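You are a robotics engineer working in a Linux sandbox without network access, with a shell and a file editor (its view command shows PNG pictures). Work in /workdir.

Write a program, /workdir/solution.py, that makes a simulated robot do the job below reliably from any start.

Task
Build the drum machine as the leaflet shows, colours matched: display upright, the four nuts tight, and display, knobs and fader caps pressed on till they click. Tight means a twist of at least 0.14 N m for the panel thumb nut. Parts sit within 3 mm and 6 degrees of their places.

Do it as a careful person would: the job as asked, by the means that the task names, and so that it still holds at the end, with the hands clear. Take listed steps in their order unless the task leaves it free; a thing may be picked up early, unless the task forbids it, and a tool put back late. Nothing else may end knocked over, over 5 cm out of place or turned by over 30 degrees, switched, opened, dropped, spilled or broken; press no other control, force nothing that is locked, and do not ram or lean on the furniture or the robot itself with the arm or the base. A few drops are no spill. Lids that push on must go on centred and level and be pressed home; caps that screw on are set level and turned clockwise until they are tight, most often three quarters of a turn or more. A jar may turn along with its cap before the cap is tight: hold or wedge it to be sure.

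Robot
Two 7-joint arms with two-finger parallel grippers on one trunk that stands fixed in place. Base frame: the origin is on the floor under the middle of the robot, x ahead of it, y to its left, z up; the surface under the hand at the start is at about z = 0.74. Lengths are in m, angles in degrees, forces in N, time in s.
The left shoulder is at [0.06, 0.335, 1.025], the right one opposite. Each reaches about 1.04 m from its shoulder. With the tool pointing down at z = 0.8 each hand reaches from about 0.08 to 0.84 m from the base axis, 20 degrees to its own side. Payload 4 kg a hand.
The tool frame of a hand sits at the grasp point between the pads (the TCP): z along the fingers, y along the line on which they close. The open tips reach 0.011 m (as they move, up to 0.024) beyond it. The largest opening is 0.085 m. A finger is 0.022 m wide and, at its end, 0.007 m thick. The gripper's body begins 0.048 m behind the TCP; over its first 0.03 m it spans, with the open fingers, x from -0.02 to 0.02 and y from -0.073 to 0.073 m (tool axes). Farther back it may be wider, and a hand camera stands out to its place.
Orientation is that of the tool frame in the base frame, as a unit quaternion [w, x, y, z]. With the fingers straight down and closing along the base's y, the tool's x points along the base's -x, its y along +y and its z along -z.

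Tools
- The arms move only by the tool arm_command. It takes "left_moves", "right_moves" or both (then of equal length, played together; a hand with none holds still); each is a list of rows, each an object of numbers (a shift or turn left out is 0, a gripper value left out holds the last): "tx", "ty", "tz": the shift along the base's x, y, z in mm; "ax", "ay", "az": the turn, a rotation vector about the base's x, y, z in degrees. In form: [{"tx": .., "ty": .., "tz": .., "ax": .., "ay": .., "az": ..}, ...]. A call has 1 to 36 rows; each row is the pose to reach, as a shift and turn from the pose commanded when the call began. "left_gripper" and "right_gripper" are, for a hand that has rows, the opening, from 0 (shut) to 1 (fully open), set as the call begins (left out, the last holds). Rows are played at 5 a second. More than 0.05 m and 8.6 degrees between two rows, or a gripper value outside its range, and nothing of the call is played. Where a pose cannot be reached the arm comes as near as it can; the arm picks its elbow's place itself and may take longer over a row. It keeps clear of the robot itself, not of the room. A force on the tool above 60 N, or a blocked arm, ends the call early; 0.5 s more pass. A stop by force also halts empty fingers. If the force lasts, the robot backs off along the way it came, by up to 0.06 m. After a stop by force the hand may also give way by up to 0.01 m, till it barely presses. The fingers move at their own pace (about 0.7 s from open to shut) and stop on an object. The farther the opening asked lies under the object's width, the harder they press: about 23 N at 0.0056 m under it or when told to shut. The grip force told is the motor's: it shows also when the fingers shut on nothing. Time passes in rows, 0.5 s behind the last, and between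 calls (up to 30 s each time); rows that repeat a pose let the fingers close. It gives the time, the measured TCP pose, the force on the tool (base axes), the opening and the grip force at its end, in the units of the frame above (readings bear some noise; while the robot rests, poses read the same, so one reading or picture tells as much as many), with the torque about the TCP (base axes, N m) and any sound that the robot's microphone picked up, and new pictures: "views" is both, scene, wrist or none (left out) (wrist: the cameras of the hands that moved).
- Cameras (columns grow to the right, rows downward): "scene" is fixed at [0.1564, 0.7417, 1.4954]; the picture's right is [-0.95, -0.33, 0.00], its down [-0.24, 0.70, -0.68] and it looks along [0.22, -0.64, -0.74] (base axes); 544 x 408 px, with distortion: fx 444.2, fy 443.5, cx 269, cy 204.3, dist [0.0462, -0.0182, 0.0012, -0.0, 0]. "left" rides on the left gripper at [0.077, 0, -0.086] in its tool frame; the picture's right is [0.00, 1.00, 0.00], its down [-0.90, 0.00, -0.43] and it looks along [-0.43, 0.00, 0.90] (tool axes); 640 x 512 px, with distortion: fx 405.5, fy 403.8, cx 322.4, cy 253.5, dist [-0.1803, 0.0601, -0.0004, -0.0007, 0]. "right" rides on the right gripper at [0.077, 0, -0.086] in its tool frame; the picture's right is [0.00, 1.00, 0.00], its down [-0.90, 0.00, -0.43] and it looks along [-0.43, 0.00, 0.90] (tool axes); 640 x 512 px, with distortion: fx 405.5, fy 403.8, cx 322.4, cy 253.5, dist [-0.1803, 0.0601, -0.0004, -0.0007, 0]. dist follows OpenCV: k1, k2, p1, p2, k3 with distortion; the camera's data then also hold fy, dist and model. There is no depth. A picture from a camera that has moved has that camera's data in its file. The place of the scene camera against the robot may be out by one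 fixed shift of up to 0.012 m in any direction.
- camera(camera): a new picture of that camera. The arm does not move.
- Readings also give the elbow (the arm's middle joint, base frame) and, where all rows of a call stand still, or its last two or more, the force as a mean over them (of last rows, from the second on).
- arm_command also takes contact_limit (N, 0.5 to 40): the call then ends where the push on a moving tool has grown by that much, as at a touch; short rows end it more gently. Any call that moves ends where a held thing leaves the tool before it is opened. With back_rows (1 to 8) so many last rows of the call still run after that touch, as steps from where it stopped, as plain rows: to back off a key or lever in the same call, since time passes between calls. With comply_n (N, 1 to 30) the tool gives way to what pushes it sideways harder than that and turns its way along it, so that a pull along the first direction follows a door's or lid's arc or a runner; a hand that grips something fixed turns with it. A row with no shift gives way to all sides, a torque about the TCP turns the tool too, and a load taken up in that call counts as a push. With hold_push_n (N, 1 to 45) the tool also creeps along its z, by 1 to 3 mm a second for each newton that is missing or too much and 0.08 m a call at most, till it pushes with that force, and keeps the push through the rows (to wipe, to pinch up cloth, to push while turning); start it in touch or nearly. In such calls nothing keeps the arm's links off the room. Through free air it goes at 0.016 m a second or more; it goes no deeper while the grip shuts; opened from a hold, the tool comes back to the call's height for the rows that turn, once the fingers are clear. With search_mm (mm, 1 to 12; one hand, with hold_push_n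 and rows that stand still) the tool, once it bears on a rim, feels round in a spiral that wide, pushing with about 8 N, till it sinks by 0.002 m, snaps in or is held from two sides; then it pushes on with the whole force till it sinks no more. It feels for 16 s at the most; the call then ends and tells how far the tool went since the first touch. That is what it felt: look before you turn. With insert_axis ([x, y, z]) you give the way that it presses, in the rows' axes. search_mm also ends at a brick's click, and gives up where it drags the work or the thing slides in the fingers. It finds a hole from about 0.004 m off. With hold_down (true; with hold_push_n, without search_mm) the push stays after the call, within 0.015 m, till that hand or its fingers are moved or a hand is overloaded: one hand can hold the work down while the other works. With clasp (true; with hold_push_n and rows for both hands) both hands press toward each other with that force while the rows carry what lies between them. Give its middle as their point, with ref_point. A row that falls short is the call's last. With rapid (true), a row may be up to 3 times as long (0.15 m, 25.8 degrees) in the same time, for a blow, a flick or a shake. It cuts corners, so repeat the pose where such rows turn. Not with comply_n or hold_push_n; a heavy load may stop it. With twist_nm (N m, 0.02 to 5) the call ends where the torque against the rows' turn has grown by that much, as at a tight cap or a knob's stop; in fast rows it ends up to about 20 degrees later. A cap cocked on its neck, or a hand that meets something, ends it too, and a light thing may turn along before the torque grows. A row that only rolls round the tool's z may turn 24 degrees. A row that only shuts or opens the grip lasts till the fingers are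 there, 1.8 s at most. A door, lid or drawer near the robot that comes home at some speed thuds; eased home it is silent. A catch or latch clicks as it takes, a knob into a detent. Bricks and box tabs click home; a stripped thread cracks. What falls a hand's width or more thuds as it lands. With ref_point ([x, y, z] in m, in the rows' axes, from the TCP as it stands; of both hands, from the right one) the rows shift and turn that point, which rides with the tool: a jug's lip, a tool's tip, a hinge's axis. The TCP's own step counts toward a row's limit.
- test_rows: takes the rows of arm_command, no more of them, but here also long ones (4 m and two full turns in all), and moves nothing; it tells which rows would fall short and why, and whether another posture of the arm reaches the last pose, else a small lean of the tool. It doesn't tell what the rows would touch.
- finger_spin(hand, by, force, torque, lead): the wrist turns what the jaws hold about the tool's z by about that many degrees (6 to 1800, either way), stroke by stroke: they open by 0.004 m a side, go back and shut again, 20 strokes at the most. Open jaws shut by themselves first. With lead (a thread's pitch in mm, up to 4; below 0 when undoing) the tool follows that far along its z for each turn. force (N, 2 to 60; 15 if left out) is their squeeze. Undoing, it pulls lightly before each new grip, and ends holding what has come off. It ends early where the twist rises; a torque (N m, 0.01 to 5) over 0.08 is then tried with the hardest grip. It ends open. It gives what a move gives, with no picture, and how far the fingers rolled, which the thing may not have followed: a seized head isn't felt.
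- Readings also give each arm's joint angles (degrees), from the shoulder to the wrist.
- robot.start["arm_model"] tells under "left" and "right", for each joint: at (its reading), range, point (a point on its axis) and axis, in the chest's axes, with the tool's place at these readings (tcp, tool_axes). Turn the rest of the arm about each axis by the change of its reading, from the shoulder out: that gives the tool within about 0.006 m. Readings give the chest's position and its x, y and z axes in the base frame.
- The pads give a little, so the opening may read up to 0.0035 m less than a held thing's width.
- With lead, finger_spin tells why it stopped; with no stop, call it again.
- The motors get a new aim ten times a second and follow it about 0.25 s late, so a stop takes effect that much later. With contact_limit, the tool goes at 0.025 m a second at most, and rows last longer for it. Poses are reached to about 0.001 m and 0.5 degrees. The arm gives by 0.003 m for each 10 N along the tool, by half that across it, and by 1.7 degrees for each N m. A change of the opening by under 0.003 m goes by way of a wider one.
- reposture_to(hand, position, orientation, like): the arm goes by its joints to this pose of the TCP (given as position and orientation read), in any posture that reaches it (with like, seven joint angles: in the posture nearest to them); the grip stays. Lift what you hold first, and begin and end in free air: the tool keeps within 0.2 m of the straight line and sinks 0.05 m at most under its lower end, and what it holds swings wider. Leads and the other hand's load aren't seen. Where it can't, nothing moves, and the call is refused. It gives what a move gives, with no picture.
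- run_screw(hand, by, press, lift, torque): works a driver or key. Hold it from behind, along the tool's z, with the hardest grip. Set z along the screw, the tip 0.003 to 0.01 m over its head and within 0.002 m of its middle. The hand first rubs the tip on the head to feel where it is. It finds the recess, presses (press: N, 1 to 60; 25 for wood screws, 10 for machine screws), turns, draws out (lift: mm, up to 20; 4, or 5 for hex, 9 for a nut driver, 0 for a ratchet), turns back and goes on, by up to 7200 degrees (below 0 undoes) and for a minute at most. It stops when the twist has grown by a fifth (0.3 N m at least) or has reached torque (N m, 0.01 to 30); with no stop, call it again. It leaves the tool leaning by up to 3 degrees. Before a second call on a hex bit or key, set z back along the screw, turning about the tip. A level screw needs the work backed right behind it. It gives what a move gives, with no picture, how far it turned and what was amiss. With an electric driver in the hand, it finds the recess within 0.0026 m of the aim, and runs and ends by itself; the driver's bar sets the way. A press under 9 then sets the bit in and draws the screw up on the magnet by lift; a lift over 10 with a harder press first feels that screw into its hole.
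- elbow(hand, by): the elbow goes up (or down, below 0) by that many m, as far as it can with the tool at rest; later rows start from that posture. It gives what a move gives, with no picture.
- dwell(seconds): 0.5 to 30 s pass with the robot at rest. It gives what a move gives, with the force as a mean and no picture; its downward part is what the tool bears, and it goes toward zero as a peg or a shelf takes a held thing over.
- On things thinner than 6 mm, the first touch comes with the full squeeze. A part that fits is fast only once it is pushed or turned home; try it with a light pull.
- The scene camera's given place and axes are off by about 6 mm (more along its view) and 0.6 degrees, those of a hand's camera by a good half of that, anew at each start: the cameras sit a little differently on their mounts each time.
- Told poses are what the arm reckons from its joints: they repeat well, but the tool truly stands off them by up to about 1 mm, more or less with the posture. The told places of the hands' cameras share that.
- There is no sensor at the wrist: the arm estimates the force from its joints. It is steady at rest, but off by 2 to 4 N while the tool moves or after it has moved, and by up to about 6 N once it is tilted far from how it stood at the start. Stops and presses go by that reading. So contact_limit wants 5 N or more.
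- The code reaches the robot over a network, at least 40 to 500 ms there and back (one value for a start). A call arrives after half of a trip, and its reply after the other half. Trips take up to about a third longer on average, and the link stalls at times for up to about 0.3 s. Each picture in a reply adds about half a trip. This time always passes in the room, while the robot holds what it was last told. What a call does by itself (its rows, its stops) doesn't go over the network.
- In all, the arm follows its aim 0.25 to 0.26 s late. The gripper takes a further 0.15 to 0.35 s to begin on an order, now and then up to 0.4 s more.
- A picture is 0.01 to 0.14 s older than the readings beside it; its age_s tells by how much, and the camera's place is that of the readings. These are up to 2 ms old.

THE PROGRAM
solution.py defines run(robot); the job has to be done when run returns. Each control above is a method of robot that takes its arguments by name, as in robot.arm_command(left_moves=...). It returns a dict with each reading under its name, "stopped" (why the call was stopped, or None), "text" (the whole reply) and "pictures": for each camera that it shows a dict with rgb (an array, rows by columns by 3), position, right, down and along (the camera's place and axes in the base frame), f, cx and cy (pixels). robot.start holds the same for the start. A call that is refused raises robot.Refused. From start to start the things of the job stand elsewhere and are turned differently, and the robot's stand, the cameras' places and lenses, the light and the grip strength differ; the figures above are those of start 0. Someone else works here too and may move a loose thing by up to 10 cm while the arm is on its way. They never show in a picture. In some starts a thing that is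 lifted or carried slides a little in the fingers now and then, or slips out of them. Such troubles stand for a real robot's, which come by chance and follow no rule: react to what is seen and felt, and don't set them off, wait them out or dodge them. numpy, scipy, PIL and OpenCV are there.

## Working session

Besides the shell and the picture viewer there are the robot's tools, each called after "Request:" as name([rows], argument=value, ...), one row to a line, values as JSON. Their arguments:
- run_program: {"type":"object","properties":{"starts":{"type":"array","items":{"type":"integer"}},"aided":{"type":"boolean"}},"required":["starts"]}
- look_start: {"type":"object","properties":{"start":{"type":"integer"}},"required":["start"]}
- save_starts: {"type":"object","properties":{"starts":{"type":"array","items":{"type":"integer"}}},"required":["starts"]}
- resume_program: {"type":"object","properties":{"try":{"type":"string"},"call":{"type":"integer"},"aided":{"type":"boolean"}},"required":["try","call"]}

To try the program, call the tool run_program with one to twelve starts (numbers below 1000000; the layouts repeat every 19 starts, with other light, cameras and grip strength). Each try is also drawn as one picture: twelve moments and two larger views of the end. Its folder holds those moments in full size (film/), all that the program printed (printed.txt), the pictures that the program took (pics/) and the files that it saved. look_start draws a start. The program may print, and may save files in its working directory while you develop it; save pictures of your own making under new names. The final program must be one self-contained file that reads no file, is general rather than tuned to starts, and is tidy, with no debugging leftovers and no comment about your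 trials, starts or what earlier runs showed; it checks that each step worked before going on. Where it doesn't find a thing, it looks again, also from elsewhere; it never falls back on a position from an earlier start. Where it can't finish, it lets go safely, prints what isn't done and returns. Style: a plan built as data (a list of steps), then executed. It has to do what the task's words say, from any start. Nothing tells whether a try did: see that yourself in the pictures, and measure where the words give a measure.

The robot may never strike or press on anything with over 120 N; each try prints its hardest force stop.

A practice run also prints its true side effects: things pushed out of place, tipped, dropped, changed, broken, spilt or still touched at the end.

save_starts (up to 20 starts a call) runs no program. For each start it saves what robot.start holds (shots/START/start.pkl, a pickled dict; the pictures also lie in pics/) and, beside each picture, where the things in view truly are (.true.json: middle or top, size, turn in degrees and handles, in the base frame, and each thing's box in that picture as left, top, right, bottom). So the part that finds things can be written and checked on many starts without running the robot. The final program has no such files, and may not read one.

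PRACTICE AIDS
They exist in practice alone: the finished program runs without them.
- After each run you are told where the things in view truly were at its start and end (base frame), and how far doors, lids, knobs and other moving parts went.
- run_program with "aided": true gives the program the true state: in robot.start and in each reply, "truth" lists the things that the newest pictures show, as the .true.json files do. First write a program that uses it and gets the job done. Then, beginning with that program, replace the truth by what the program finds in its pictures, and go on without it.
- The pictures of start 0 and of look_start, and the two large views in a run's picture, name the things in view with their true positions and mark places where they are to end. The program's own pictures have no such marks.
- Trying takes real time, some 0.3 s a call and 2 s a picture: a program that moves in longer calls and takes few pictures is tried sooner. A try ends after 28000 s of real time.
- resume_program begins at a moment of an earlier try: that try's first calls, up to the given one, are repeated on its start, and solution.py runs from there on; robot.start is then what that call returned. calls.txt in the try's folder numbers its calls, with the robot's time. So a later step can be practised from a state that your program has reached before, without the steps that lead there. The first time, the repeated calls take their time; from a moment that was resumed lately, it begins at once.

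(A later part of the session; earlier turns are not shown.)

View /workdir/runs/026_start60/film.png

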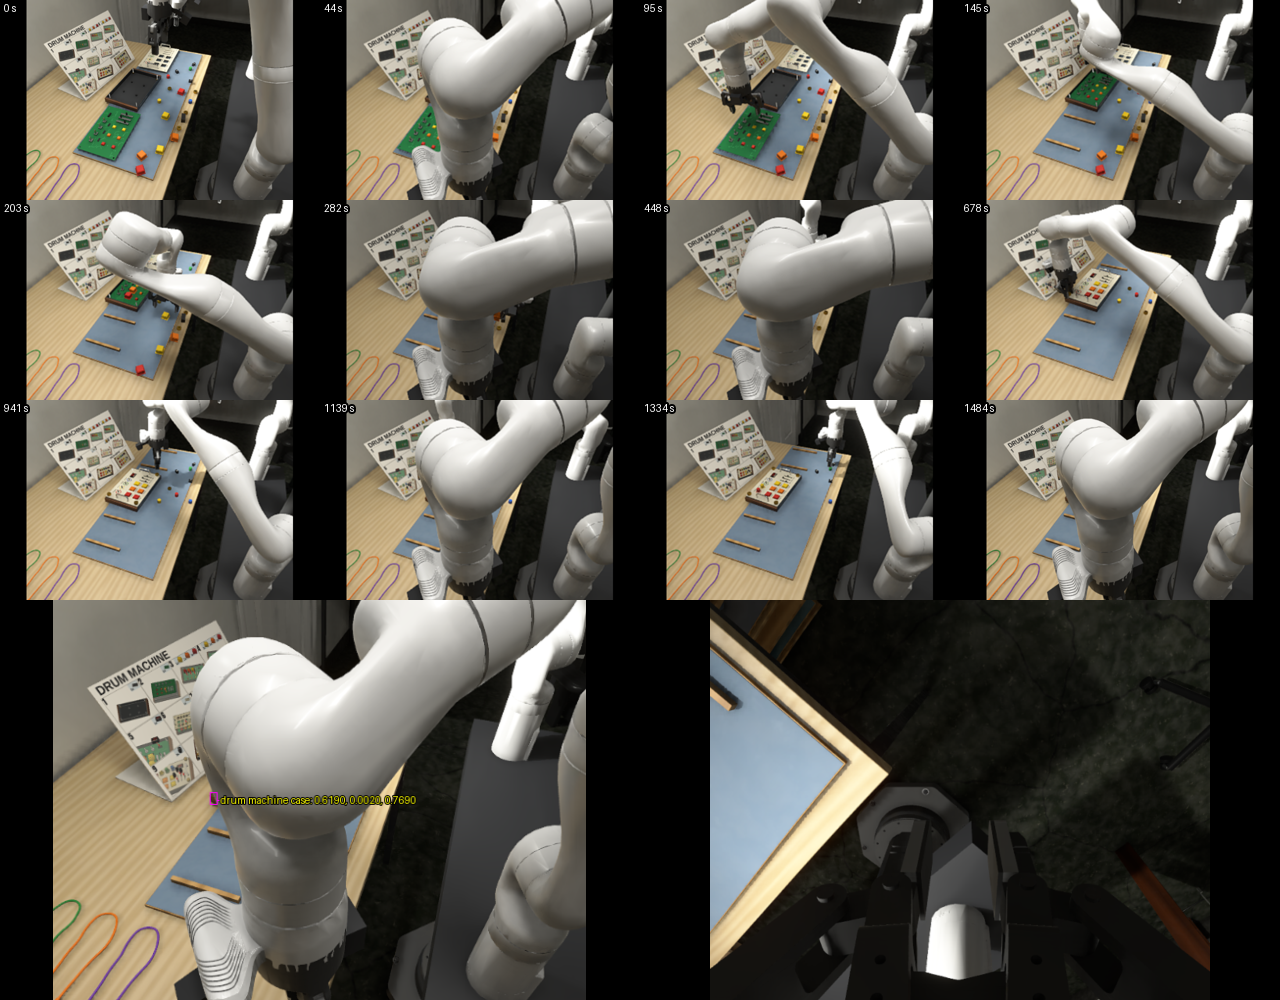

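```bash
cd /workdir && cat dev/build.sh && dev/build.sh && wc -l solution.py && sed -n 1,420p solution.py
```

```text
#!/bin/bash
# usage: build.sh [extra dev files appended]   (no argument = the final program)
cd /workdir
cat src/*.py "$@" > solution.py
python3 -m py_compile solution.py
2265 solution.py
import itertools
from dataclasses import dataclass, field
from functools import cache, cached_property, partial

import cv2
import numpy as np
from scipy.spatial.transform import Rotation

MM = 0.001
X, Y, Z = np.eye(3)
HANDS = ("left", "right")


class Setback(Exception):
    """A step did not work out as meant."""


# ---------------------------------------------------------------- frames

def unit(v):
    v = np.asarray(v, float)
    return v / (np.linalg.norm(v, axis=-1, keepdims=True) + 1e-12)


def frame(rot=None, pos=(0, 0, 0)):
    pose = np.eye(4)
    if rot is not None:
        pose[:3, :3] = rot
    pose[:3, 3] = pos
    return pose


def turn(axis, degrees):
    return Rotation.from_rotvec(unit(axis) * degrees, degrees=True).as_matrix()


def turn_vector(rot):
    return Rotation.from_matrix(rot).as_rotvec(degrees=True)


def shift(x=0.0, y=0.0, z=0.0):
    return frame(None, (x, y, z))


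def inverse(pose):
    return np.linalg.inv(pose)


def carry(pose, points):
    return np.asarray(points) @ pose[:3, :3].T + pose[:3, 3]


def nudge(pose, step):
    """The pose moved in its own axes by a shift (m) and a rotation vector (rad)."""
    return pose @ frame(cv2.Rodrigues(np.array(step[3:6], float))[0], step[:3])


def blend(a, b, share):
    spin = turn_vector(b[:3, :3] @ a[:3, :3].T)
    return frame(turn(spin, np.linalg.norm(spin) * share) @ a[:3, :3], a[:3, 3] + (b[:3, 3] - a[:3, 3]) * share)


def twist_of(pose):
    """The step that nudges the identity into this pose."""
    return np.r_[pose[:3, 3], np.radians(turn_vector(pose[:3, :3]))]


def heading(pose):
    return np.degrees(np.arctan2(pose[1, 0] - pose[0, 1], pose[0, 0] + pose[1, 1]))


def tilt(pose):
    return np.degrees(np.arccos(np.clip(pose[2, 2], -1, 1)))


def level(pose):
    return frame(turn(Z, heading(pose)), pose[:3, 3])


def gap(a, b):
    """Distance (m) and angle (degrees) between two poses."""
    return np.linalg.norm(a[:3, 3] - b[:3, 3]), np.linalg.norm(turn_vector(a[:3, :3] @ b[:3, :3].T))


# ---------------------------------------------------------------- shapes

def oblong(width, depth, x=0.0, y=0.0):
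    return np.array([[-1, -1], [1, -1], [1, 1], [-1, 1]]) * [width / 2, depth / 2] + [x, y]


def circle(diameter, x=0.0, y=0.0, corners=32):
    a = np.arange(corners) * 2 * np.pi / corners
    return np.c_[np.cos(a), np.sin(a)] * diameter / 2 + [x, y]


def at_height(outline, z):
    return np.c_[outline, np.full(len(outline), z)] * MM


class Solid:
    """A convex body between two level outlines, in mm. `plain` ones hide things but show no edges."""

    def __init__(self, outline, bottom, top, upper=None, plain=False):
        low, high = at_height(outline, bottom), at_height(outline if upper is None else upper, top)
        low2, high2 = np.roll(low, -1, 0), np.roll(high, -1, 0)
        sides = unit(np.cross(low2 - low, high - low))
        self.corners = np.r_[low, high]
        self.centre = self.corners.mean(0)
        self.radius = np.linalg.norm(self.corners - self.centre, axis=1).max()
        self.normals = np.r_[sides, [Z, -Z]]
        self.offsets = np.r_[(sides * low).sum(1), top * MM, -bottom * MM]
        self.edges = []
        for i in range(0 if plain else len(low)):
            self.edges += [(low[i], low2[i], sides[i], -Z, False), (high[i], high2[i], sides[i], Z, False),
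                           (low[i], high[i], sides[i], sides[i - 1], len(low) > 8)]

    def depth(self, points):
        """How far the points lie inside; negative outside."""
        return (self.offsets - points @ self.normals.T).min(-1)

    def hides(self, points, eye):
        room = self.offsets - 0.00005 - points @ self.normals.T
        rate = (eye - points) @ self.normals.T
        with np.errstate(divide="ignore", invalid="ignore"):
            t = room / rate
        enter = np.where(rate < 0, t, 0).max(1)
        leave = np.where(rate > 0, t, 1).min(1)
        return (np.maximum(enter, 0) < leave) & ~((rate == 0) & (room < 0)).any(1)


class Shape:
    """Solids and flat marks, with points spread along all their edges."""

    def __init__(self, solids, marks=(), spacing=1.5):
        self.solids = solids
        self.marks = [Solid(outline + 1.5 * unit(outline - outline.mean(0)), z - 1, z, plain=True) for outline, z, _ in marks]
        self.corners = np.concatenate([s.corners for s in solids])
        edges = [e for s in solids for e in s.edges]
        for outline, z, facing in marks:
            ring = at_height(outline, z)
            edges += [(a, b, Z * facing, Z * facing, False) for a, b in zip(ring, np.roll(ring, -1, 0))]
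        rows, owed = [], 0.0
        for a, b, first, second, smooth in edges:
            share = np.linalg.norm(b - a) / (spacing * MM)
            if smooth:
                count = max(1, round(share))
            else:
                count = int(owed + share + 0.5)
                owed += share - count
            for k in range(count):
                rows.append(np.r_[a + (b - a) * (k + 0.5) / count, unit(b - a), first, second, smooth])
        rows = np.array(rows)
        self.points, self.along, self.first, self.second = (rows[:, i:i + 3] for i in (0, 3, 6, 9))
        self.smooth = rows[:, 12] > 0

    def hidden(self, points, eye, solids=None):
        hidden = np.zeros(len(points), bool)
        sight = unit(eye - points)
        for solid in solids or self.solids:
            offset = solid.centre - points
            near = np.flatnonzero(~hidden & ((offset ** 2).sum(1) - (offset * sight).sum(1) ** 2 < solid.radius ** 2))
            if len(near):
                hidden[near] = solid.hides(points[near], eye)
        return hidden

    def visible(self, eye):
        """Indices of the edge points seen from `eye`, and which of them lie on an outline."""
        a = (self.first * (eye - self.points)).sum(1) > 0
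        b = (self.second * (eye - self.points)).sum(1) > 0
        index = np.flatnonzero(np.where(self.smooth, a != b, a | b))
        index = index[~self.hidden(self.points[index], eye)]
        return index, (a != b)[index]


# ---------------------------------------------------------------- colours
# A tint is (log red/green, log blue/green); light is log green. A colour cast only shifts them.

UNSEEN, OTHER, BLUE_MAT, WOOD, CREAM, BLACK, RED, ORANGE, YELLOW, GREEN, BLUE = LABELS = range(11)
COLOUR_NAMES = {RED: "red", ORANGE: "orange", YELLOW: "yellow", GREEN: "green", BLUE: "blue"}
BACKDROPS = {BLUE_MAT: (-0.14, 0.10, 0.0), WOOD: (0.11, -0.28, 0.19), CREAM: (0.04, -0.13, 0.33)}
GLARE = 235
HUES = {RED: (-32, 25), ORANGE: (-68, -32), YELLOW: (-104, -68), GREEN: (-172, -112), BLUE: (95, 160)}


def tint_and_light(rgb):
    logs = np.log(cv2.GaussianBlur(rgb.astype(np.float32), (0, 0), 0.7) + 8)
    return logs[..., [0, 2]] - logs[..., 1:2], logs[..., 1]


def find_cast(views):
    """The shift of tints under which these pictures of one camera show mat, table and panel."""
    tints = np.concatenate([tint_and_light(v.rgb)[0][v.clear & (v.rgb[..., 1] > 70) & (v.rgb.max(2) < 250)] for v in views])
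    bins = np.linspace(-0.41, 0.41, 42)
    counts = [np.histogram2d(*(tints[::7] - known[:2]).T, (bins, bins))[0] for known in BACKDROPS.values()]
    votes = sum(np.sqrt(cv2.GaussianBlur(count, (0, 0), 1.2)) for count in counts)
    casts = np.stack(np.meshgrid(*[bins[1:] - 0.01] * 2, indexing="ij"), -1).reshape(-1, 2)
    return casts[np.argmax(votes.ravel() * np.exp(-0.5 * (casts ** 2).sum(1) / 0.35 ** 2))]


def balance(rgb, clear, cast):
    """Tint and light of each pixel, with the cast taken out and the lit mat at light 0."""
    tint, light = tint_and_light(rgb)
    tint -= cast
    lit = clear & (light > 4.2)
    tints, lights = tint[lit][::7], light[lit][::7]
    levels = np.concatenate([lights[np.linalg.norm(tints - known[:2], axis=1) < 0.06] - known[2] for known in BACKDROPS.values()])
    return tint, light - (np.percentile(levels, 60) if len(levels) > 300 else 4.95)


def label_colours(tint, light):
    labels = np.full(light.shape, OTHER, np.uint8)
    strength = np.linalg.norm(tint, axis=-1)
    hue = np.degrees(np.arctan2(tint[..., 1], tint[..., 0]))
    distances = np.stack([np.linalg.norm(tint - known[:2], axis=-1) for known in BACKDROPS.values()])
    for k, (label, known) in enumerate(BACKDROPS.items()):
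        labels[(distances.argmin(0) == k) & (distances[k] < 0.13) & (light > known[2] - (0.5 if label == CREAM else 1.2))] = label
    labels[(light < -1.25) | ((light < -0.3) & (np.linalg.norm(tint - [0, -0.02], axis=-1) < 0.085))] = BLACK
    for label, (low, high) in HUES.items():
        labels[(hue > low) & (hue <= high) & (strength > {BLUE: 0.34, GREEN: 0.22}.get(label, 0.52))] = label
    return labels


# ---------------------------------------------------------------- the kit, in mm
# Axes as in the leaflet's view from above: x to the right, y to the rear, z up.
# Board and panel have their origin in the middle of the top face, the rest in the middle of the foot.

POSTS = {"rear left": (-112, 72), "front left": (-112, -72), "front right": (112, -72), "rear right": (112, 72)}
PAD_COLUMNS = {RED: -72, ORANGE: -28, YELLOW: 16}
PAD_ROWS = {"rear": -6, "front": -50}
STEMS = [(x, y) for y in PAD_ROWS.values() for x in PAD_COLUMNS.values()]
SHAFTS = {RED: (-74, 46), YELLOW: (-40, 46), GREEN: (-6, 46), BLUE: (28, 46)}
HEADER = (69, 46)
LEVERS = {"left": (47, -40), "middle": (68, -12), "right": (89, -28)}
BOARD_IN_CASE, PANEL_IN_CASE = 14, 29
NAME_ON_CASE = (-108, -28, -85, 16)     # from x, to x, y and z of the lettering on the front wall
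THREAD_PITCH, THREAD_TURNS = 0.5, 6
STIFF, TIGHT, BARELY_TIGHT = 0.35, 0.2, 0.16    # N m


def peg(outline, tip, bottom, shoulder, top):
    return [Solid(outline, bottom, shoulder), Solid(outline, shoulder, top, tip)]


CASE_WALLS = ([Solid(oblong(9, 171.8, x, 0), 0, 24.8) for x in (-130.4, 130.4)] +
              [Solid(oblong(250, 3, 0, y), 0, 26) for y in (-83.5, 83.5)] +
              [Solid(oblong(3, 164, x, 0), 0, 26) for x in (-123.5, 123.5)])


def case_shape():
    solids = CASE_WALLS + [Solid(oblong(246, 166), 0, 6.7, plain=True)]
    for x, y in POSTS.values():
        solids += [Solid(circle(11, x, y, 6), 6, 12, plain=True)] + peg(circle(5.2, x, y), circle(3.2, x, y), 12, 37.8, 40.1)
    return Shape(solids, [(oblong(243.8, 163.8), 6.8, 1)], spacing=2)


def board_shape():
    solids = [Solid(oblong(240, 160), -2, 0), Solid(oblong(22, 7, *HEADER), 0, 6)]
    solids += [Solid(oblong(16, 7, x, 21), 0, 2) for x in (-60, -20, 20)]
    for at in STEMS:
        solids += peg(oblong(13, 13, *at), oblong(9.2, 9.2, *at), 0, 4.5, 8.4)
    for at in SHAFTS.values():
        solids += [Solid(oblong(13.8, 13.8, *at), 0, 7)] + peg(circle(5.8, *at), circle(3.6, *at), 7, 24, 27.8)
    for x, y in LEVERS.values():
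        solids += [Solid(oblong(8.8, 55.8, x, -28), 0, 7.8), Solid(oblong(2.8, 5.8, x, y), 7.8, 23.2)]
    return Shape(solids, [(circle(6, *at), 0, 1) for at in POSTS.values()], spacing=2.5)


def panel_shape():
    solids = [Solid(oblong(250, 170), -3, 0)]
    for x in (-112, 112):
        solids += [Solid(oblong(8, 68, x, 0), 21, 29, plain=True)]
        solids += [Solid(oblong(8, 8, x, y), 0, 21, plain=True) for y in (-30, 30)]
    marks = [circle(5.2, *at) for at in POSTS.values()] + [oblong(28.1, 28.1, *at) for at in STEMS]
    marks += [circle(d, *at) for at in SHAFTS.values() for d in (9, 21.2, 25.8)]
    marks += [oblong(38.4, 24.4, *HEADER)] + [oblong(5.4, 47.5, x, -28) for x, _ in LEVERS.values()]
    return Shape(solids, [(m, 0, 1) for m in marks], spacing=2.5)


@dataclass
class Sign:
    """Two patches (mm) on a part's top or underside, and by how much the first is lighter, or redder, than the second."""
    inner: np.ndarray
    outer: np.ndarray
    z: float
    contrast: float
    redness: bool = False


def dots(width, depth, x=0.0, y=0.0):
    return np.array(list(itertools.product(np.linspace(-0.5, 0.5, 13), np.linspace(-0.5, 0.5, 7)))) * [width, depth] + [x, y]


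@dataclass(eq=False)
class Kind:
    name: str
    shape: Shape
    colours: tuple
    grips: dict = None      # the tool's turn about the part's z: the width between the jaws there; the best first
    tips: tuple = None      # where the finger tips hold it when it is put in place, in mm
    turns: tuple = (0,)     # the turns under which it looks and fits the same; None if it is round
    rest: float = 0.0       # how far over its seat the hand brings it without force
    push: float = 0.0       # the force that makes it click
    thumb: tuple = None     # where it may be pressed from above, in mm
    signs: tuple = ()
    accents: tuple = ()     # other colours that parts of it show

    @cached_property
    def middle(self):
        return (self.shape.corners.max(0) + self.shape.corners.min(0)) / 2

    @cached_property
    def size(self):
        return np.ptp(self.shape.corners, axis=0)

    @cached_property
    def core(self):
        """The middle of its largest piece."""
        return max(self.shape.solids, key=lambda solid: np.ptp(solid.corners, axis=0).prod()).centre


def all_round(width):
    return dict.fromkeys(range(0, 360, 15), width)


def rails(x, length, top):
    return Kind("rails", Shape([Solid(oblong(11, length, at, 0), top - 12, top) for at in (-x, x)], spacing=20), (WOOD,))


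MAT_HEIGHT = 0.0087
MAT_RIM = oblong(852, 334)
MAT = Kind("mat", Shape([Solid(oblong(846, 328), -8.7, 0)], spacing=5), (BLUE_MAT,))
CASE = Kind("case", case_shape(), (BLACK, OTHER, ORANGE), grips={0: 0.003, 180: 0.003}, tips=(0, -83.5, 14))
BOARD = Kind("board", board_shape(), (GREEN,), grips={90: 0.057, 270: 0.057}, tips=(-6, -6, 1.5), thumb=(-6, -6, 0))
PANEL = Kind("panel", panel_shape(), (CREAM,), grips={90: 0.016, 270: 0.016}, tips=(-6, -6, -4), rest=0.0115, thumb=(0, 25, 0))
RAILS = {BOARD: rails(70, 146, -2), PANEL: rails(95, 158, -3)}
PAD = Kind(
    "pad", Shape([Solid(oblong(31.2, 31.2), 0, 2.5)] + peg(oblong(25.9, 25.9), oblong(22.4, 22.4), 2.5, 17.2, 20.7), spacing=1.2),
    (RED, ORANGE, YELLOW), grips=dict.fromkeys((0, 90, 180, 270), 0.026), tips=(0, 0, 8), turns=(0, 90, 180, 270), rest=0.0008)
DISPLAY = Kind(
    "display", Shape([Solid(oblong(35.5, 21.8), 0, 9), Solid(oblong(35.5, 21.8), 9, 17.2)],
                     [(oblong(30.2, 2.5, 0, -8), 17.2, 1), (oblong(22.6, 7.6), 0, -1)], spacing=1),
    (BLACK,), grips={0: 0.022, 180: 0.022, 90: 0.036, 270: 0.036}, tips=(0, 0, 5), rest=0.0036, push=16, thumb=(0, 0, 17.2),
    signs=(Sign(dots(26, 1, 0, -8), dots(26, 1, 0, 8.5), 17.2, 0.6), Sign(dots(22, 9, 0, 1), dots(30, 0, 0, 9.7), 17.2, 0.15, True),
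           Sign(dots(22, 9), dots(30, 0, 0, 9.7), 0, 0, True)), accents=(RED, ORANGE))
NUT = Kind(
    "nut", Shape([Solid(circle(11.7), 0, 4), Solid(circle(19.5), 4, 12.8)], [(circle(5.4), 12.8, 1), (circle(5.4), 0, -1)], spacing=0.8),
    (YELLOW,), grips=all_round(0.019), tips=(0, 0, 3.5), turns=None, rest=0.003, thumb=(0, 0, 12.8),
    signs=(Sign(circle(2.5), circle(9), 12.8, -0.5), Sign(circle(2.5), circle(8.5), 0, -0.5)), accents=(ORANGE,))
KNOB = Kind(
    "knob", Shape([Solid(circle(17.5), 0, 16.6), Solid(circle(15.4), 16.6, 18.1)], spacing=0.8),
    (RED, YELLOW, GREEN, BLUE), grips=all_round(0.018), tips=(0, 0, 5), turns=None, rest=0.0015, push=13, thumb=(0, 0, 18.1),
    signs=(Sign(circle(3), circle(11), 18.1, 0), Sign(circle(3), circle(12), 0, -0.4)))
CAP = Kind(
    "fader cap", Shape([Solid(oblong(11.6, 19.6), 0, 15)], [(oblong(11, 2), 15, 1)], spacing=0.8),
    (BLACK,), grips={0: 0.020, 180: 0.020, 90: 0.012, 270: 0.012}, tips=(0, 0, 4), turns=(0, 180), rest=0.0012, push=15,
    thumb=(0, 0, 15),
    signs=(Sign(dots(8, 0.6), np.r_[dots(8, 2, 0, -5), dots(8, 2, 0, 5)], 15, 0.5),))
SMALL_KINDS = (PAD, DISPLAY, NUT, KNOB, CAP)


@dataclass(eq=False)
class Thing:
    kind: Kind              # None for a patch of colour that has not been looked at closely
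    pose: np.ndarray
    colour: int = OTHER
    breadth: float = 0.0
    fitted: bool = False    # it is in its place
    home: bool = False      # and has clicked, or is tight
    turned: float = 0.0     # by how many degrees it has been screwed on

    @property
    def place(self):
        return carry(self.pose, self.kind.middle) if self.kind else self.pose[:3, 3]

    def covers(self, points, eye, solids=None):
        """Which points this thing hides from the eye."""
        back = inverse(self.pose)
        return self.kind.shape.hidden(carry(back, points), carry(back, eye), solids)

    def spans(self, points, margin=0.0):
        """Which points lie within its outline from above."""
        return (np.abs(carry(inverse(level(self.pose)), points)[..., :2]) < self.kind.size[:2] / 2 + margin).all(-1)


# ---------------------------------------------------------------- the gripper, in its tool frame

STROKE = 0.085


def tip_reach(width):
    """How far the finger tips stand beyond the TCP at this opening."""
    return 0.0237 - 0.0572 + np.sqrt(0.0572 ** 2 - (width / 2 - 0.007) ** 2)


def finger_shape(width, end=18):
    tip, half = tip_reach(width) / MM, width / 2 / MM
    solids = []
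    for side in (-1, 1):
        pad = side * (half + 3.3)
        solids += peg(oblong(22, 6.6, 0, pad), oblong(end, 6.6, 0, pad), tip - 37.5, tip - 2.5, tip)
        solids += [Solid(oblong(15, 7, 0, side * (half + 10.1)), tip - 42, tip - 6.5, plain=True),
                   Solid(oblong(38, 75, 0, side * 40), tip - 95, tip - 38, oblong(28, 24, 0, side * (half + 12.5)), plain=True)]
    return Shape(solids, spacing=1)


HAND_BODY = [Solid(oblong(40, 146), -78, -48), Solid(circle(76, corners=12), -125, -78), Solid(oblong(25, 40, -40.5, 0), -122, -80),
             Solid(oblong(62, 46, 66, 0), -115, -80), Solid(oblong(128, 96, 16, 0), -180, -125), Solid(circle(92, corners=12), -310, -180)]


def skin(solids, spacing):
    """Points all over these solids."""
    found = []
    for solid in solids:
        low, high = solid.corners.min(0), solid.corners.max(0)
        axes = [np.linspace(a, b, 2 + int((b - a) / spacing)) for a, b in zip(low, high)]
        points = np.stack(np.meshgrid(*axes), -1).reshape(-1, 3)
        depth = solid.depth(points)
        found += [solid.corners, points[(depth > -1e-6) & (depth < spacing / 2)]]
    return np.concatenate(found)
```

```bash
cd /workdir && sed -n 420,900p solution.py
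```

```text
BODY_SKIN = skin(HAND_BODY, 0.014)


@cache
def finger_skins(millimetres):
    """Close points on the finger ends, taken as square, and wider ones on the links and the hand behind them."""
    solids = finger_shape(millimetres * MM, end=22).solids
    return skin(solids[:3] + solids[4:7], 0.0035), np.r_[skin([solids[3], solids[7]], 0.014), BODY_SKIN]


# ---------------------------------------------------------------- pictures and model fitting

class View:
    """One picture of a hand camera, with the camera's place and the fingers that stand in it."""

    def __init__(self, picture, arm):
        self.arm, self.rgb = arm, picture["rgb"]
        self.lens = np.array([[picture["f"], 0, picture["cx"]], [0, picture["fy"], picture["cy"]], [0, 0, 1]])
        self.dist = np.array(picture["dist"], float)
        self.told = camera_frame(picture)
        self.fingers = finger_shape(arm.width)
        self.tone = cv2.GaussianBlur(16 * np.sqrt(self.rgb.astype(np.float32) + 4), (0, 0), 0.6)

    @property
    def tool(self):
        return self.told @ inverse(self.arm.mount)

    @property
    def pose(self):
        return self.told @ self.arm.mount_error

    @property
    def eye(self):
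        return self.pose[:3, 3]

    @cached_property
    def clear(self):
        """The pixels that the gripper leaves free."""
        mask = np.ones(self.rgb.shape[:2], np.uint8)
        for solid in self.fingers.solids:
            ends = carry(inverse(self.pose) @ self.tool, solid.corners)
            points = (ends[:, None, None] + (ends[None] - ends[:, None])[:, :, None] * np.linspace(0, 1, 9)[:, None]).reshape(-1, 3)
            points = points[np.linalg.norm(points[:, :2], axis=1) < 1.5 * points[:, 2]]
            cv2.fillConvexPoly(mask, cv2.convexHull(self.pixels(points).round().astype(np.int32)), 0)
        return cv2.erode(mask, np.ones((9, 9), np.uint8)) > 0

    @cached_property
    def balanced(self):
        return balance(self.rgb, self.clear, self.arm.cast)

    @cached_property
    def labels(self):
        return label_colours(*self.balanced) * (self.clear & (self.rgb.min(2) < GLARE))

    def refresh(self):
        """Drops what was worked out before the camera was calibrated."""
        for name in ("clear", "balanced", "labels"):
            vars(self).pop(name, None)

    def pixels(self, points):
        """Pixels of points that are given in the camera's frame."""
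        x, y = np.moveaxis(points[..., :2] / np.maximum(points[..., 2:], 1e-3), -1, 0)
        k1, k2, p1, p2, k3 = self.dist
        r = x * x + y * y
        gain = 1 + r * (k1 + r * (k2 + r * k3))
        bent = np.stack([x * gain + 2 * p1 * x * y + p2 * (r + 2 * x * x), y * gain + p1 * (r + 2 * y * y) + 2 * p2 * x * y], -1)
        return bent * self.lens.diagonal()[:2] + self.lens[:2, 2]

    def project(self, points):
        return self.pixels(carry(inverse(self.pose), points))

    def rays(self, pixels):
        flat = cv2.undistortPointsIter(np.asarray(pixels, float).reshape(-1, 1, 2), self.lens, self.dist, None, None,
                                       (cv2.TERM_CRITERIA_COUNT, 20, 0))[:, 0]
        return unit(np.c_[flat, np.ones(len(flat))]) @ self.pose[:3, :3].T

    def on_level(self, pixels, z):
        rays = self.rays(pixels)
        return self.eye + rays * (z - self.eye[2]) / np.minimum(rays[:, 2:], -1e-3)

    def aside(self, kind, pose, meant):
        """The way from where a part is meant to be to this pose, less the line of sight, along which one picture tells little."""
        way, sight = carry(pose - meant, kind.middle), unit(carry(meant, kind.middle) - self.eye)
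        return way - sight * (sight @ way)

    def in_frame(self, pixels, margin=4):
        size = np.array(self.rgb.shape[1::-1])
        return ((pixels > margin) & (pixels < size - 1 - margin)).all(-1)

    def shows(self, points):
        """Which points lie in the picture and not behind a finger."""
        to_tool = inverse(self.tool)
        return self.in_frame(self.project(points)) & ~self.fingers.hidden(carry(to_tool, points), carry(to_tool, self.eye))

    def labels_at(self, points):
        seen = carry(inverse(self.pose), points)
        pixels = self.pixels(seen)
        inside = self.in_frame(pixels, 1) & (seen[..., 2] > 0.02)
        column, row = np.moveaxis(np.where(inside[..., None], pixels, 0).round().astype(int), -1, 0)
        return self.labels[row, column] * inside

    def sample(self, image, pixels):
        pixels = pixels.astype(np.float32)
        return cv2.remap(image, pixels[..., 0], pixels[..., 1], cv2.INTER_CUBIC, borderMode=cv2.BORDER_REPLICATE)

    def edges(self, shape, pose, reach, cover=()):
        """Where the picture has edges within `reach` pixels of those of the posed shape."""
        index, outline = shape.visible(carry(inverse(pose), self.eye))
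        points = carry(pose, shape.points[index])
        keep = self.in_frame(self.project(points)) if shape is self.fingers else self.shows(points)
        for thing in cover:
            keep &= ~thing.covers(points, self.eye)
        index, outline, points = index[keep], outline[keep], points[keep]
        if not len(index):
            return Edges(self, np.zeros((0, 3)), np.zeros((0, 2)), np.zeros((0, 2)), np.zeros(0), outline)
        pixels = self.project(points)
        along = unit(self.project(points + 1e-4 * shape.along[index] @ pose[:3, :3].T) - pixels)
        across = along[:, ::-1] * [-1, 1]
        steps = np.arange(-reach - 1, reach + 1.01, 0.5)
        line = pixels[:, None] + steps[:, None] * across[:, None]
        profile = sum(self.sample(self.tone, line + k * along[:, None]) for k in (-1, 0, 1)) / 3
        slope = np.linalg.norm(profile[:, 2:] - profile[:, :-2], axis=2)
        before, here, after, steps = slope[:, :-2], slope[:, 1:-1], slope[:, 2:], steps[2:-2]
        merit = np.where((here >= before) & (here > after), np.minimum(here, 25) * np.exp(-(steps / reach) ** 2), 0)
        best = np.arange(len(index)), merit.argmax(1)
        weight = np.clip((here[best] - 4) / 12, 0, 1) * (merit[best] > 0)
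        fine = 0.25 * (before - after)[best] / np.minimum((before - 2 * here + after)[best], -1e-6)
        offset = np.where(weight > 0, steps[best[1]] + fine, 0)
        return Edges(self, shape.points[index], pixels + offset[:, None] * across, across, weight, outline)


@dataclass
class Edges:
    view: View
    points: np.ndarray
    found: np.ndarray
    across: np.ndarray
    weight: np.ndarray
    outline: np.ndarray

    def misses(self, pose, camera=None):
        seen = carry(inverse(self.view.pose if camera is None else camera) @ pose, self.points)
        return ((self.view.pixels(seen) - self.found) * self.across).sum(1)


def camera_frame(picture):
    u, _, vt = np.linalg.svd(np.c_[picture["right"], picture["down"], picture["along"]])
    return frame(u @ vt, picture["position"])


def robust_step(misses, weight, scale, stiffness, drift=0.0):
    """One Gauss-Newton step that discounts outliers; `stiffness` pulls `drift` back to zero."""
    count = len(stiffness)
    start = misses(np.zeros(count))
    slopes = np.stack([(misses(probe) - start) / 1e-5 for probe in 1e-5 * np.eye(count)], 1)
    step = np.zeros(count)
    for _ in range(4):
        weighted = slopes.T * (weight / (1 + ((start + slopes @ step) / scale) ** 2))
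        step = -np.linalg.solve(weighted @ slopes + np.diag(stiffness), weighted @ start + stiffness * drift)
    return step


FREE = np.array([1e4, 1e4, 1e4, 200, 200, 200])
FLAT = np.array([1e4, 1e4, 1e12, 1e10, 1e10, 200])
LEVEL = np.array([1e4, 1e4, 1e4, 1e10, 1e10, 200])
BETWEEN_JAWS = np.array([1e4, 1e4, 1e4, 1e10, 200, 1e10])
WIDE_FIT, CLOSE_FIT = (14, 10, 7, 5, 3, 2, 1.5), (6, 4, 3, 2, 1.5)


def track(views, shape, pose, reaches, stiffness=FREE, cover=(), pivot=None):
    """Fits the shape's edges to the pictures; gives the pose and the share of its edges that were found there.

    The stiffness holds along the axes of `pivot`, or else along the shape's own. `cover` are things that may hide it.
    """
    lever = np.eye(4) if pivot is None else inverse(pose) @ pivot

    def moved(step):
        return nudge(pose @ lever, step) @ inverse(lever)

    for reach in reaches:
        found = [view.edges(shape, pose, reach, cover) for view in views]
        weight = np.concatenate([e.weight for e in found])
        if weight.sum() < 8:
            return pose, 0.0
        pose = moved(robust_step(lambda step: np.concatenate([e.misses(moved(step)) for e in found]), weight, reach / 3, stiffness))
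    misses = np.concatenate([e.misses(pose) for e in found])
    return pose, float(np.mean(weight * np.exp(-0.5 * (misses / 0.7) ** 2)))


def hunt(view, shape, pose):
    """Fits a large shape that lies about level, from starts ever farther round this pose till one takes."""
    best = pose, 0.0
    for x, y in sorted(itertools.product(np.linspace(-0.016, 0.016, 5), repeat=2), key=np.linalg.norm):
        rough = track([view], shape, pose @ shift(x, y), (28, 20, 14, 10, 7), LEVEL)[0]
        best = max(best, track([view], shape, rough, CLOSE_FIT), key=lambda fit: fit[1])
        if best[1] > 0.6:
            break
    return best


def calibrate(arm, views, shape, poses, height):
    """Finds how the hand's camera truly sits on its mount, from its own fingers and one thing seen from several sides.

    `poses` are the fits of that thing in the single pictures; it lies at about this height. Gives its pose in all of them together.
    """
    stiffness = np.r_[[5e3] * 3, [2e3] * 3, FREE + [0, 0, 1e8, 0, 0, 0], [2e8] * 3, [5e5] * 3]
    pose, slack = poses[0], np.zeros(6)
    things = [view.edges(shape, own, 1.5) for view, own in zip(views, poses)]
    for count, reach in enumerate((40, 20, 16, 12, 8, 5, 3, 2, 1.5, 1.5)):
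        if count > 5:
            things = [view.edges(shape, pose, reach) for view in views]
        fingers = [view.edges(view.fingers, nudge(view.tool, slack), reach) for view in views if count > 1]

        def misses(step):
            error, moved = nudge(arm.mount_error, step[:6]), nudge(pose, step[6:12])
            return np.concatenate([e.misses(moved, e.view.told @ error) for e in things] +
                                  [e.misses(nudge(e.view.tool, slack + step[12:]), e.view.told @ error) for e in fingers])

        weight = np.concatenate([e.weight for e in things] + [e.weight * e.outline for e in fingers])
        rise = pose[2, 3] - height
        drift = np.r_[twist_of(arm.mount_error), Z * rise * (abs(rise) < 0.004), np.zeros(3), slack]
        step = robust_step(misses, weight, reach / 3, stiffness, drift)
        arm.mount_error, pose, slack = nudge(arm.mount_error, step[:6]), nudge(pose, step[6:12]), slack + step[12:]
    return pose


# ---------------------------------------------------------------- what is known of the bench

AREA = np.array([[0.10, -0.75], [1.00, 0.85]])


def lattice(low, high, step):
    """Points (rows along x, columns along y) that cover a rectangle, at height 0."""
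    xs, ys = (np.arange(a, b, step) for a, b in zip(low, high))
    return np.stack(np.broadcast_arrays(xs[:, None], ys[None], 0.0), -1)


def disc(diameter):
    return cv2.getStructuringElement(cv2.MORPH_ELLIPSE, (int(diameter) | 1,) * 2)


def cleaned(mask, close=1, trim=1):
    mask = cv2.morphologyEx(mask.astype(np.uint8), cv2.MORPH_CLOSE, disc(close))
    return cv2.morphologyEx(mask, cv2.MORPH_OPEN, disc(trim)) > 0


def patches(mask):
    """The connected patches of a mask, the largest first."""
    count, names, stats, _ = cv2.connectedComponentsWithStats(mask.astype(np.uint8), connectivity=4)
    return [names == k for k in 1 + np.argsort(-stats[1:, cv2.CC_STAT_AREA])]


def tally(points, readings):
    """For each point, in how many pictures it has each label."""
    votes = np.zeros(points.shape[:-1] + (len(LABELS),), np.float32)
    for labels in readings:
        votes += labels[..., None] == LABELS
    votes[..., UNSEEN] = 0.1
    return votes


def rectangle(points, z):
    """The pose (x along the long side, pointing to the robot's right) and the sides of the rectangle round the points."""
    corners = cv2.boxPoints(cv2.minAreaRect((points[:, :2] / MM).astype(np.float32))) * MM
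    long, short = sorted((corners[1] - corners[0], corners[2] - corners[1]), key=lambda side: -side @ side)
    yaw = np.degrees(np.arctan2(long[1], long[0])) % 180 - 180
    return frame(turn(Z, yaw), (*corners.mean(0), z)), np.linalg.norm([long, short], axis=1)


def footprints(kind, points, share):
    """The few poses in which a large thing's outline holds most of its colour, and least of it lies round about."""
    step = points[1, 0, 0] - points[0, 0, 0]
    offsets = lattice([-56 * step] * 2, [56.5 * step] * 2, step)
    yaws, scores = np.arange(-180, 0, 3), []
    for yaw in yaws:
        beyond = (np.abs(offsets @ turn(Z, yaw))[..., :2] - kind.size[:2] / 2).max(-1)
        inner, ring = beyond < 0, (beyond >= 0) & (beyond < 0.03)
        scores.append(cv2.filter2D(share, -1, (inner / inner.sum() - 0.6 * ring / ring.sum()).astype(np.float32)))
    score, yaw = np.max(scores, 0), yaws[np.argmax(scores, 0)]
    for _ in range(3):
        cell = np.unravel_index(score.argmax(), score.shape)
        yield frame(turn(Z, yaw[cell]), points[cell])
        score[np.linalg.norm(points - points[cell], axis=-1) < 0.06] = -1


class Bench:
    STEP = 0.003

    def __init__(self):
        self.table = 0.74
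        self.mat, self.ends, self.clutter = None, None, None
        self.large, self.rests, self.parts = {}, {}, []
        self.front = np.eye(4)      # turns the case's axes so that its lettered wall is the front one

    def overview(self, views, z):
        points = lattice(*AREA, self.STEP) + Z * z
        return points, tally(points, (view.labels_at(points) for view in views))

    def find_table(self, views):
        """Finds the mat, the table's edges, and where other large things stand on the table."""
        points, votes = self.overview(views, self.table + MAT_HEIGHT)
        labels = votes.argmax(-1)
        found = patches(cleaned(labels == BLUE_MAT, 1, 2))
        if not found:
            raise Setback("the mat is not in sight")
        pose, _ = rectangle(points[found[0]], self.table + MAT_HEIGHT)
        self.mat = Thing(MAT, track(views, MAT.shape, pose, WIDE_FIT[1:], FLAT)[0])
        inside = carry(inverse(self.mat.pose), points)[..., :2]
        half = MAT.size[:2] / 2
        self.ends = np.zeros((2, 2))
        for axis, (side, sign) in itertools.product((0, 1), enumerate((-1, 1))):
            beyond = sign * inside[..., axis] - half[axis]
            band = (np.abs(inside[..., 1 - axis]) < half[1 - axis]) & (beyond > 0.006) & (labels != UNSEEN)
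            strip = (beyond[band] / self.STEP).astype(int)
            bare = np.flatnonzero(np.bincount(strip, labels[band] == BLACK, 1) > 0.6 * np.bincount(strip, None, 1))
            self.ends[side, axis] = sign * (half[axis] + (bare[0] * self.STEP if len(bare) else 1.0))
        other = (votes[..., WOOD] < 0.5 * votes.sum(-1)) & self.on_table(points, 0.01) & ~self.mat.spans(points, 0.012)
        self.clutter = cleaned(cleaned(other, 1, 3), 7, 17)

    def on_table(self, points, margin=0.0):
        inside = carry(inverse(self.mat.pose), points)[..., :2]
        return ((inside > self.ends[0] + margin) & (inside < self.ends[1] - margin)).all(-1)

    def is_cluttered(self, points):
        cells = np.clip(((points[..., :2] - AREA[0]) / self.STEP).round().astype(int), 0, np.array(self.clutter.shape) - 1)
        return self.clutter[cells[..., 0], cells[..., 1]]

    def find_large(self, kind, views):
        """Finds case, board or panel by colour and size, and by its edges how it lies."""
        thing, rise = self.large.get(kind), 0.015 * (kind is CASE)
        z = thing.pose[2, 3] if thing else self.mat.pose[2, 3] + 0.015 - rise
        points, votes = self.overview(views, z + rise)
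        share = votes[..., kind.colours].sum(-1) / votes.sum(-1) * (self.on_table(points, 0.005) & self.mat.spans(points, 0.1))
        nudges = list(itertools.product((0, -0.005, 0.005), (0, -0.005, 0.005), (0,) if kind is CASE else (0, 180)))
        starts = (pose @ frame(turn(Z, yaw), (x, y, -rise)) for pose in footprints(kind, points, share) for x, y, yaw in nudges)
        best, score = None, 0.33
        for pose in itertools.chain([thing.pose] if thing else [], starts):
            view = max(views, key=lambda view: view.shows(carry(pose, kind.shape.points[::20])).sum())
            fit = track([view], kind.shape, pose, WIDE_FIT[1:], FLAT if kind is CASE else FREE, self.near(thing) if thing else ())
            best, score = fit if fit[1] > score else (best, score)
            if score > 0.6:
                break
        if best is None:
            raise Setback(f"the {kind.name} is not in sight")
        if thing is None:
            self.large[kind] = Thing(kind, best)
            self.rests.update({kind: Thing(RAILS[kind], level(best))} if kind in RAILS else {})
        elif kind is CASE and gap(best, thing.pose)[1] > 90:
            self.relocate(thing, best @ frame(turn(Z, 180)))
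        else:
            self.relocate(thing, level(best) if thing.fitted else best)

    def known(self, without=None):
        return [thing for thing in [*self.large.values(), *self.parts] if thing.kind and thing is not without]

    def near(self, thing):
        """The known things that may stand before this one in a picture."""
        return [other for other in self.known(thing) if other.spans(thing.place, 0.04) or (thing.kind and thing.spans(other.place, 0.04))]

    @property
    def assembly(self):
        """The case and what has been fitted to it."""
        return [thing for thing in self.known() if thing.fitted or thing.kind is CASE]

    @property
    def deck(self):
        """The uppermost of case, board and panel in the assembly."""
        return max((thing for thing in self.assembly if thing.kind not in SMALL_KINDS), key=lambda thing: thing.pose[2, 3])

    @property
    def ceiling(self):
        """The height of the tallest thing on the mat."""
        return max([self.table + 0.053] + [carry(thing.pose, thing.kind.shape.corners)[:, 2].max() for thing in self.known()])

    def relocate(self, thing, pose):
        """Gives the thing a new pose; what is joined to it goes along."""
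        change = pose @ inverse(thing.pose)
        for other in self.assembly if thing in self.assembly else [thing]:
            other.pose = change @ other.pose

    def follow(self, thing, views, leeway, held=()):
        """Brings the pose of a large thing up to date with these pictures; tells whether they show it within the leeway."""
        reaches, standing = WIDE_FIT if leeway > 0.005 else WIDE_FIT[2:], thing in self.assembly
        pose, score = track(views, thing.kind.shape, thing.pose, reaches, LEVEL if standing else FREE, [*held, *self.near(thing)])
        found = score > 0.38 and gap(pose, thing.pose)[0] < leeway and not (standing and abs(pose[2, 3] - thing.pose[2, 3]) > 0.0035)
        if found:
            self.relocate(thing, pose)
        return found

    def floor(self, points, margin=0.0):
        """The height of the flat thing that a small part would lie on at these points."""
        heights = np.where(self.mat.spans(points, margin), self.mat.pose[2, 3], self.table)
        for thing in self.large.values():
            heights = np.where(thing.spans(points, margin), np.maximum(heights, thing.pose[2, 3]), heights)
        return heights

    def sunk(self, points, margin=-0.003):
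        """How far the deepest of these points lies under the floor."""
        return (self.floor(points, margin) - points[:, 2]).max()

    def buries(self, point):
        """Whether this point lies in a wall of the case or in the floor, where the middle of no part can be."""
        inside = carry(inverse(self.large[CASE].pose), point)
        return self.sunk(point[None]) > -0.001 or max(wall.depth(inside) for wall in CASE_WALLS) > -0.003

    def evidence(self, view, points, without=None):
        """The labels at these points, with all plain ground as BLUE_MAT and all that is accounted for as UNSEEN."""
        flat = points.reshape(-1, 3)
        labels = view.labels_at(flat)

        def beyond(points, z):
            return points + (points - view.eye) * ((z - points[:, 2]) / (points[:, 2] - view.eye[2]))[:, None]

        labels[labels == WOOD] = BLUE_MAT
        labels[(labels <= BLACK) & ~self.on_table(beyond(flat, self.table), 0.002)] = UNSEEN
        for thing in self.known(without):
            index = np.flatnonzero((labels != BLUE_MAT) & (labels != UNSEEN) & thing.spans(flat, 0.05))
            here, shape = flat[index], thing.kind.shape
            ground = beyond(here, self.floor(here) + 0.0003)
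            if thing.kind in RAILS:
                plain = np.isin(labels[index], thing.kind.colours + (OTHER,))
                labels[index[plain & thing.covers(beyond(here, self.table), view.eye)]] = BLUE_MAT
                covered = thing.covers(beyond(here, thing.pose[2, 3] - 0.0004), view.eye, shape.solids[1:] + shape.marks)
                covered &= thing.pose[2, 3] > ground[:, 2] - 0.004
                covered |= thing.covers(ground, view.eye, shape.solids[1:])
            else:
                covered = thing.covers(ground, view.eye)
            if thing.kind is CASE:
                covered &= np.isin(labels[index], CASE.colours + (CREAM,)) | (thing.spans(here, -0.005) & (thing is self.deck))
            elif thing.kind in SMALL_KINDS:
                covered &= (labels[index] < BLACK) | (np.abs(labels[index].astype(int) - thing.colour) < 2)
            labels[index[covered]] = UNSEEN
        return labels.reshape(points.shape[:-1])

    def spot_parts(self, views, low, high, step):
        """Notes each patch of colour in this rectangle that nothing known accounts for."""
        points = lattice(low, high, step)
        points[..., 2] = self.floor(points) + 0.009
        votes = tally(points, (self.evidence(view, points) for view in views))
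        seen = votes[..., OTHER:].sum(-1)
        raised = (votes[..., BLUE_MAT] < 0.5 * seen) & self.on_table(points, -0.008) & ~self.is_cluttered(points)
        raised &= self.mat.spans(points, 0.16)
        colours = np.where(votes[..., RED:].sum(-1) >= 0.3 * seen, RED + votes[..., RED:].argmax(-1), BLACK)

        def judged(part):
            cell = tuple(((part.place[:2] - low) / step).round().astype(int))
            return all(5 <= k < size - 5 for k, size in zip(cell, seen.shape)) and seen[cell] > 0

        self.parts = [part for part in self.parts if part.kind or not judged(part)]
        for colour in range(BLACK, BLUE + 1):
            for patch in patches(cleaned(raised & (colours == colour), 0.002 / step, 0.007 / step)):
                breadth = np.sqrt(patch.sum()) * step
                share = votes[patch][:, colour].sum() / seen[patch].sum()
                part = Thing(None, shift(*points[patch].mean(0)), colour, breadth)
                long, short = rectangle(points[patch], 0)[1]
                if 0.009 < breadth < 0.07 and long < 3 * short and share > 0.2 and judged(part):
                    self.parts.append(part)


# ---------------------------------------------------------------- telling what a small part is, and how it lies

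@cache
def attitudes(kind):
    """Rotations spread over all the ways in which a part can lie."""
    spins = [0] if kind.turns is None else range(0, min(180, 360 // len(kind.turns)), 15)
    found = []
    for slope in np.linspace(0, 180, 9)[:9 if kind in (PAD, NUT) else 5]:
        for bearing in np.linspace(0, 360, max(1, round(16 * np.sin(np.radians(slope)))), endpoint=False):
            found += [turn(Z, bearing) @ turn(Y, slope) @ turn(Z, spin) for spin in spins]
    return np.array(found)


def lookalikes(kind, pose):
    """The poses in which the part fills about the same room."""
    turns = {PAD: [], NUT: [(X, 180)], KNOB: [(X, 180)], CAP: [(X, 180)],
             DISPLAY: [(X, 180), (Y, 180), (Z, 180), (X, 90), (X, -90), (Y + Z, 180), (Y - Z, 180)]}[kind]
    return [pose] + [pose @ shift(*kind.middle) @ frame(turn(*about)) @ shift(*-kind.middle) for about in turns]
```

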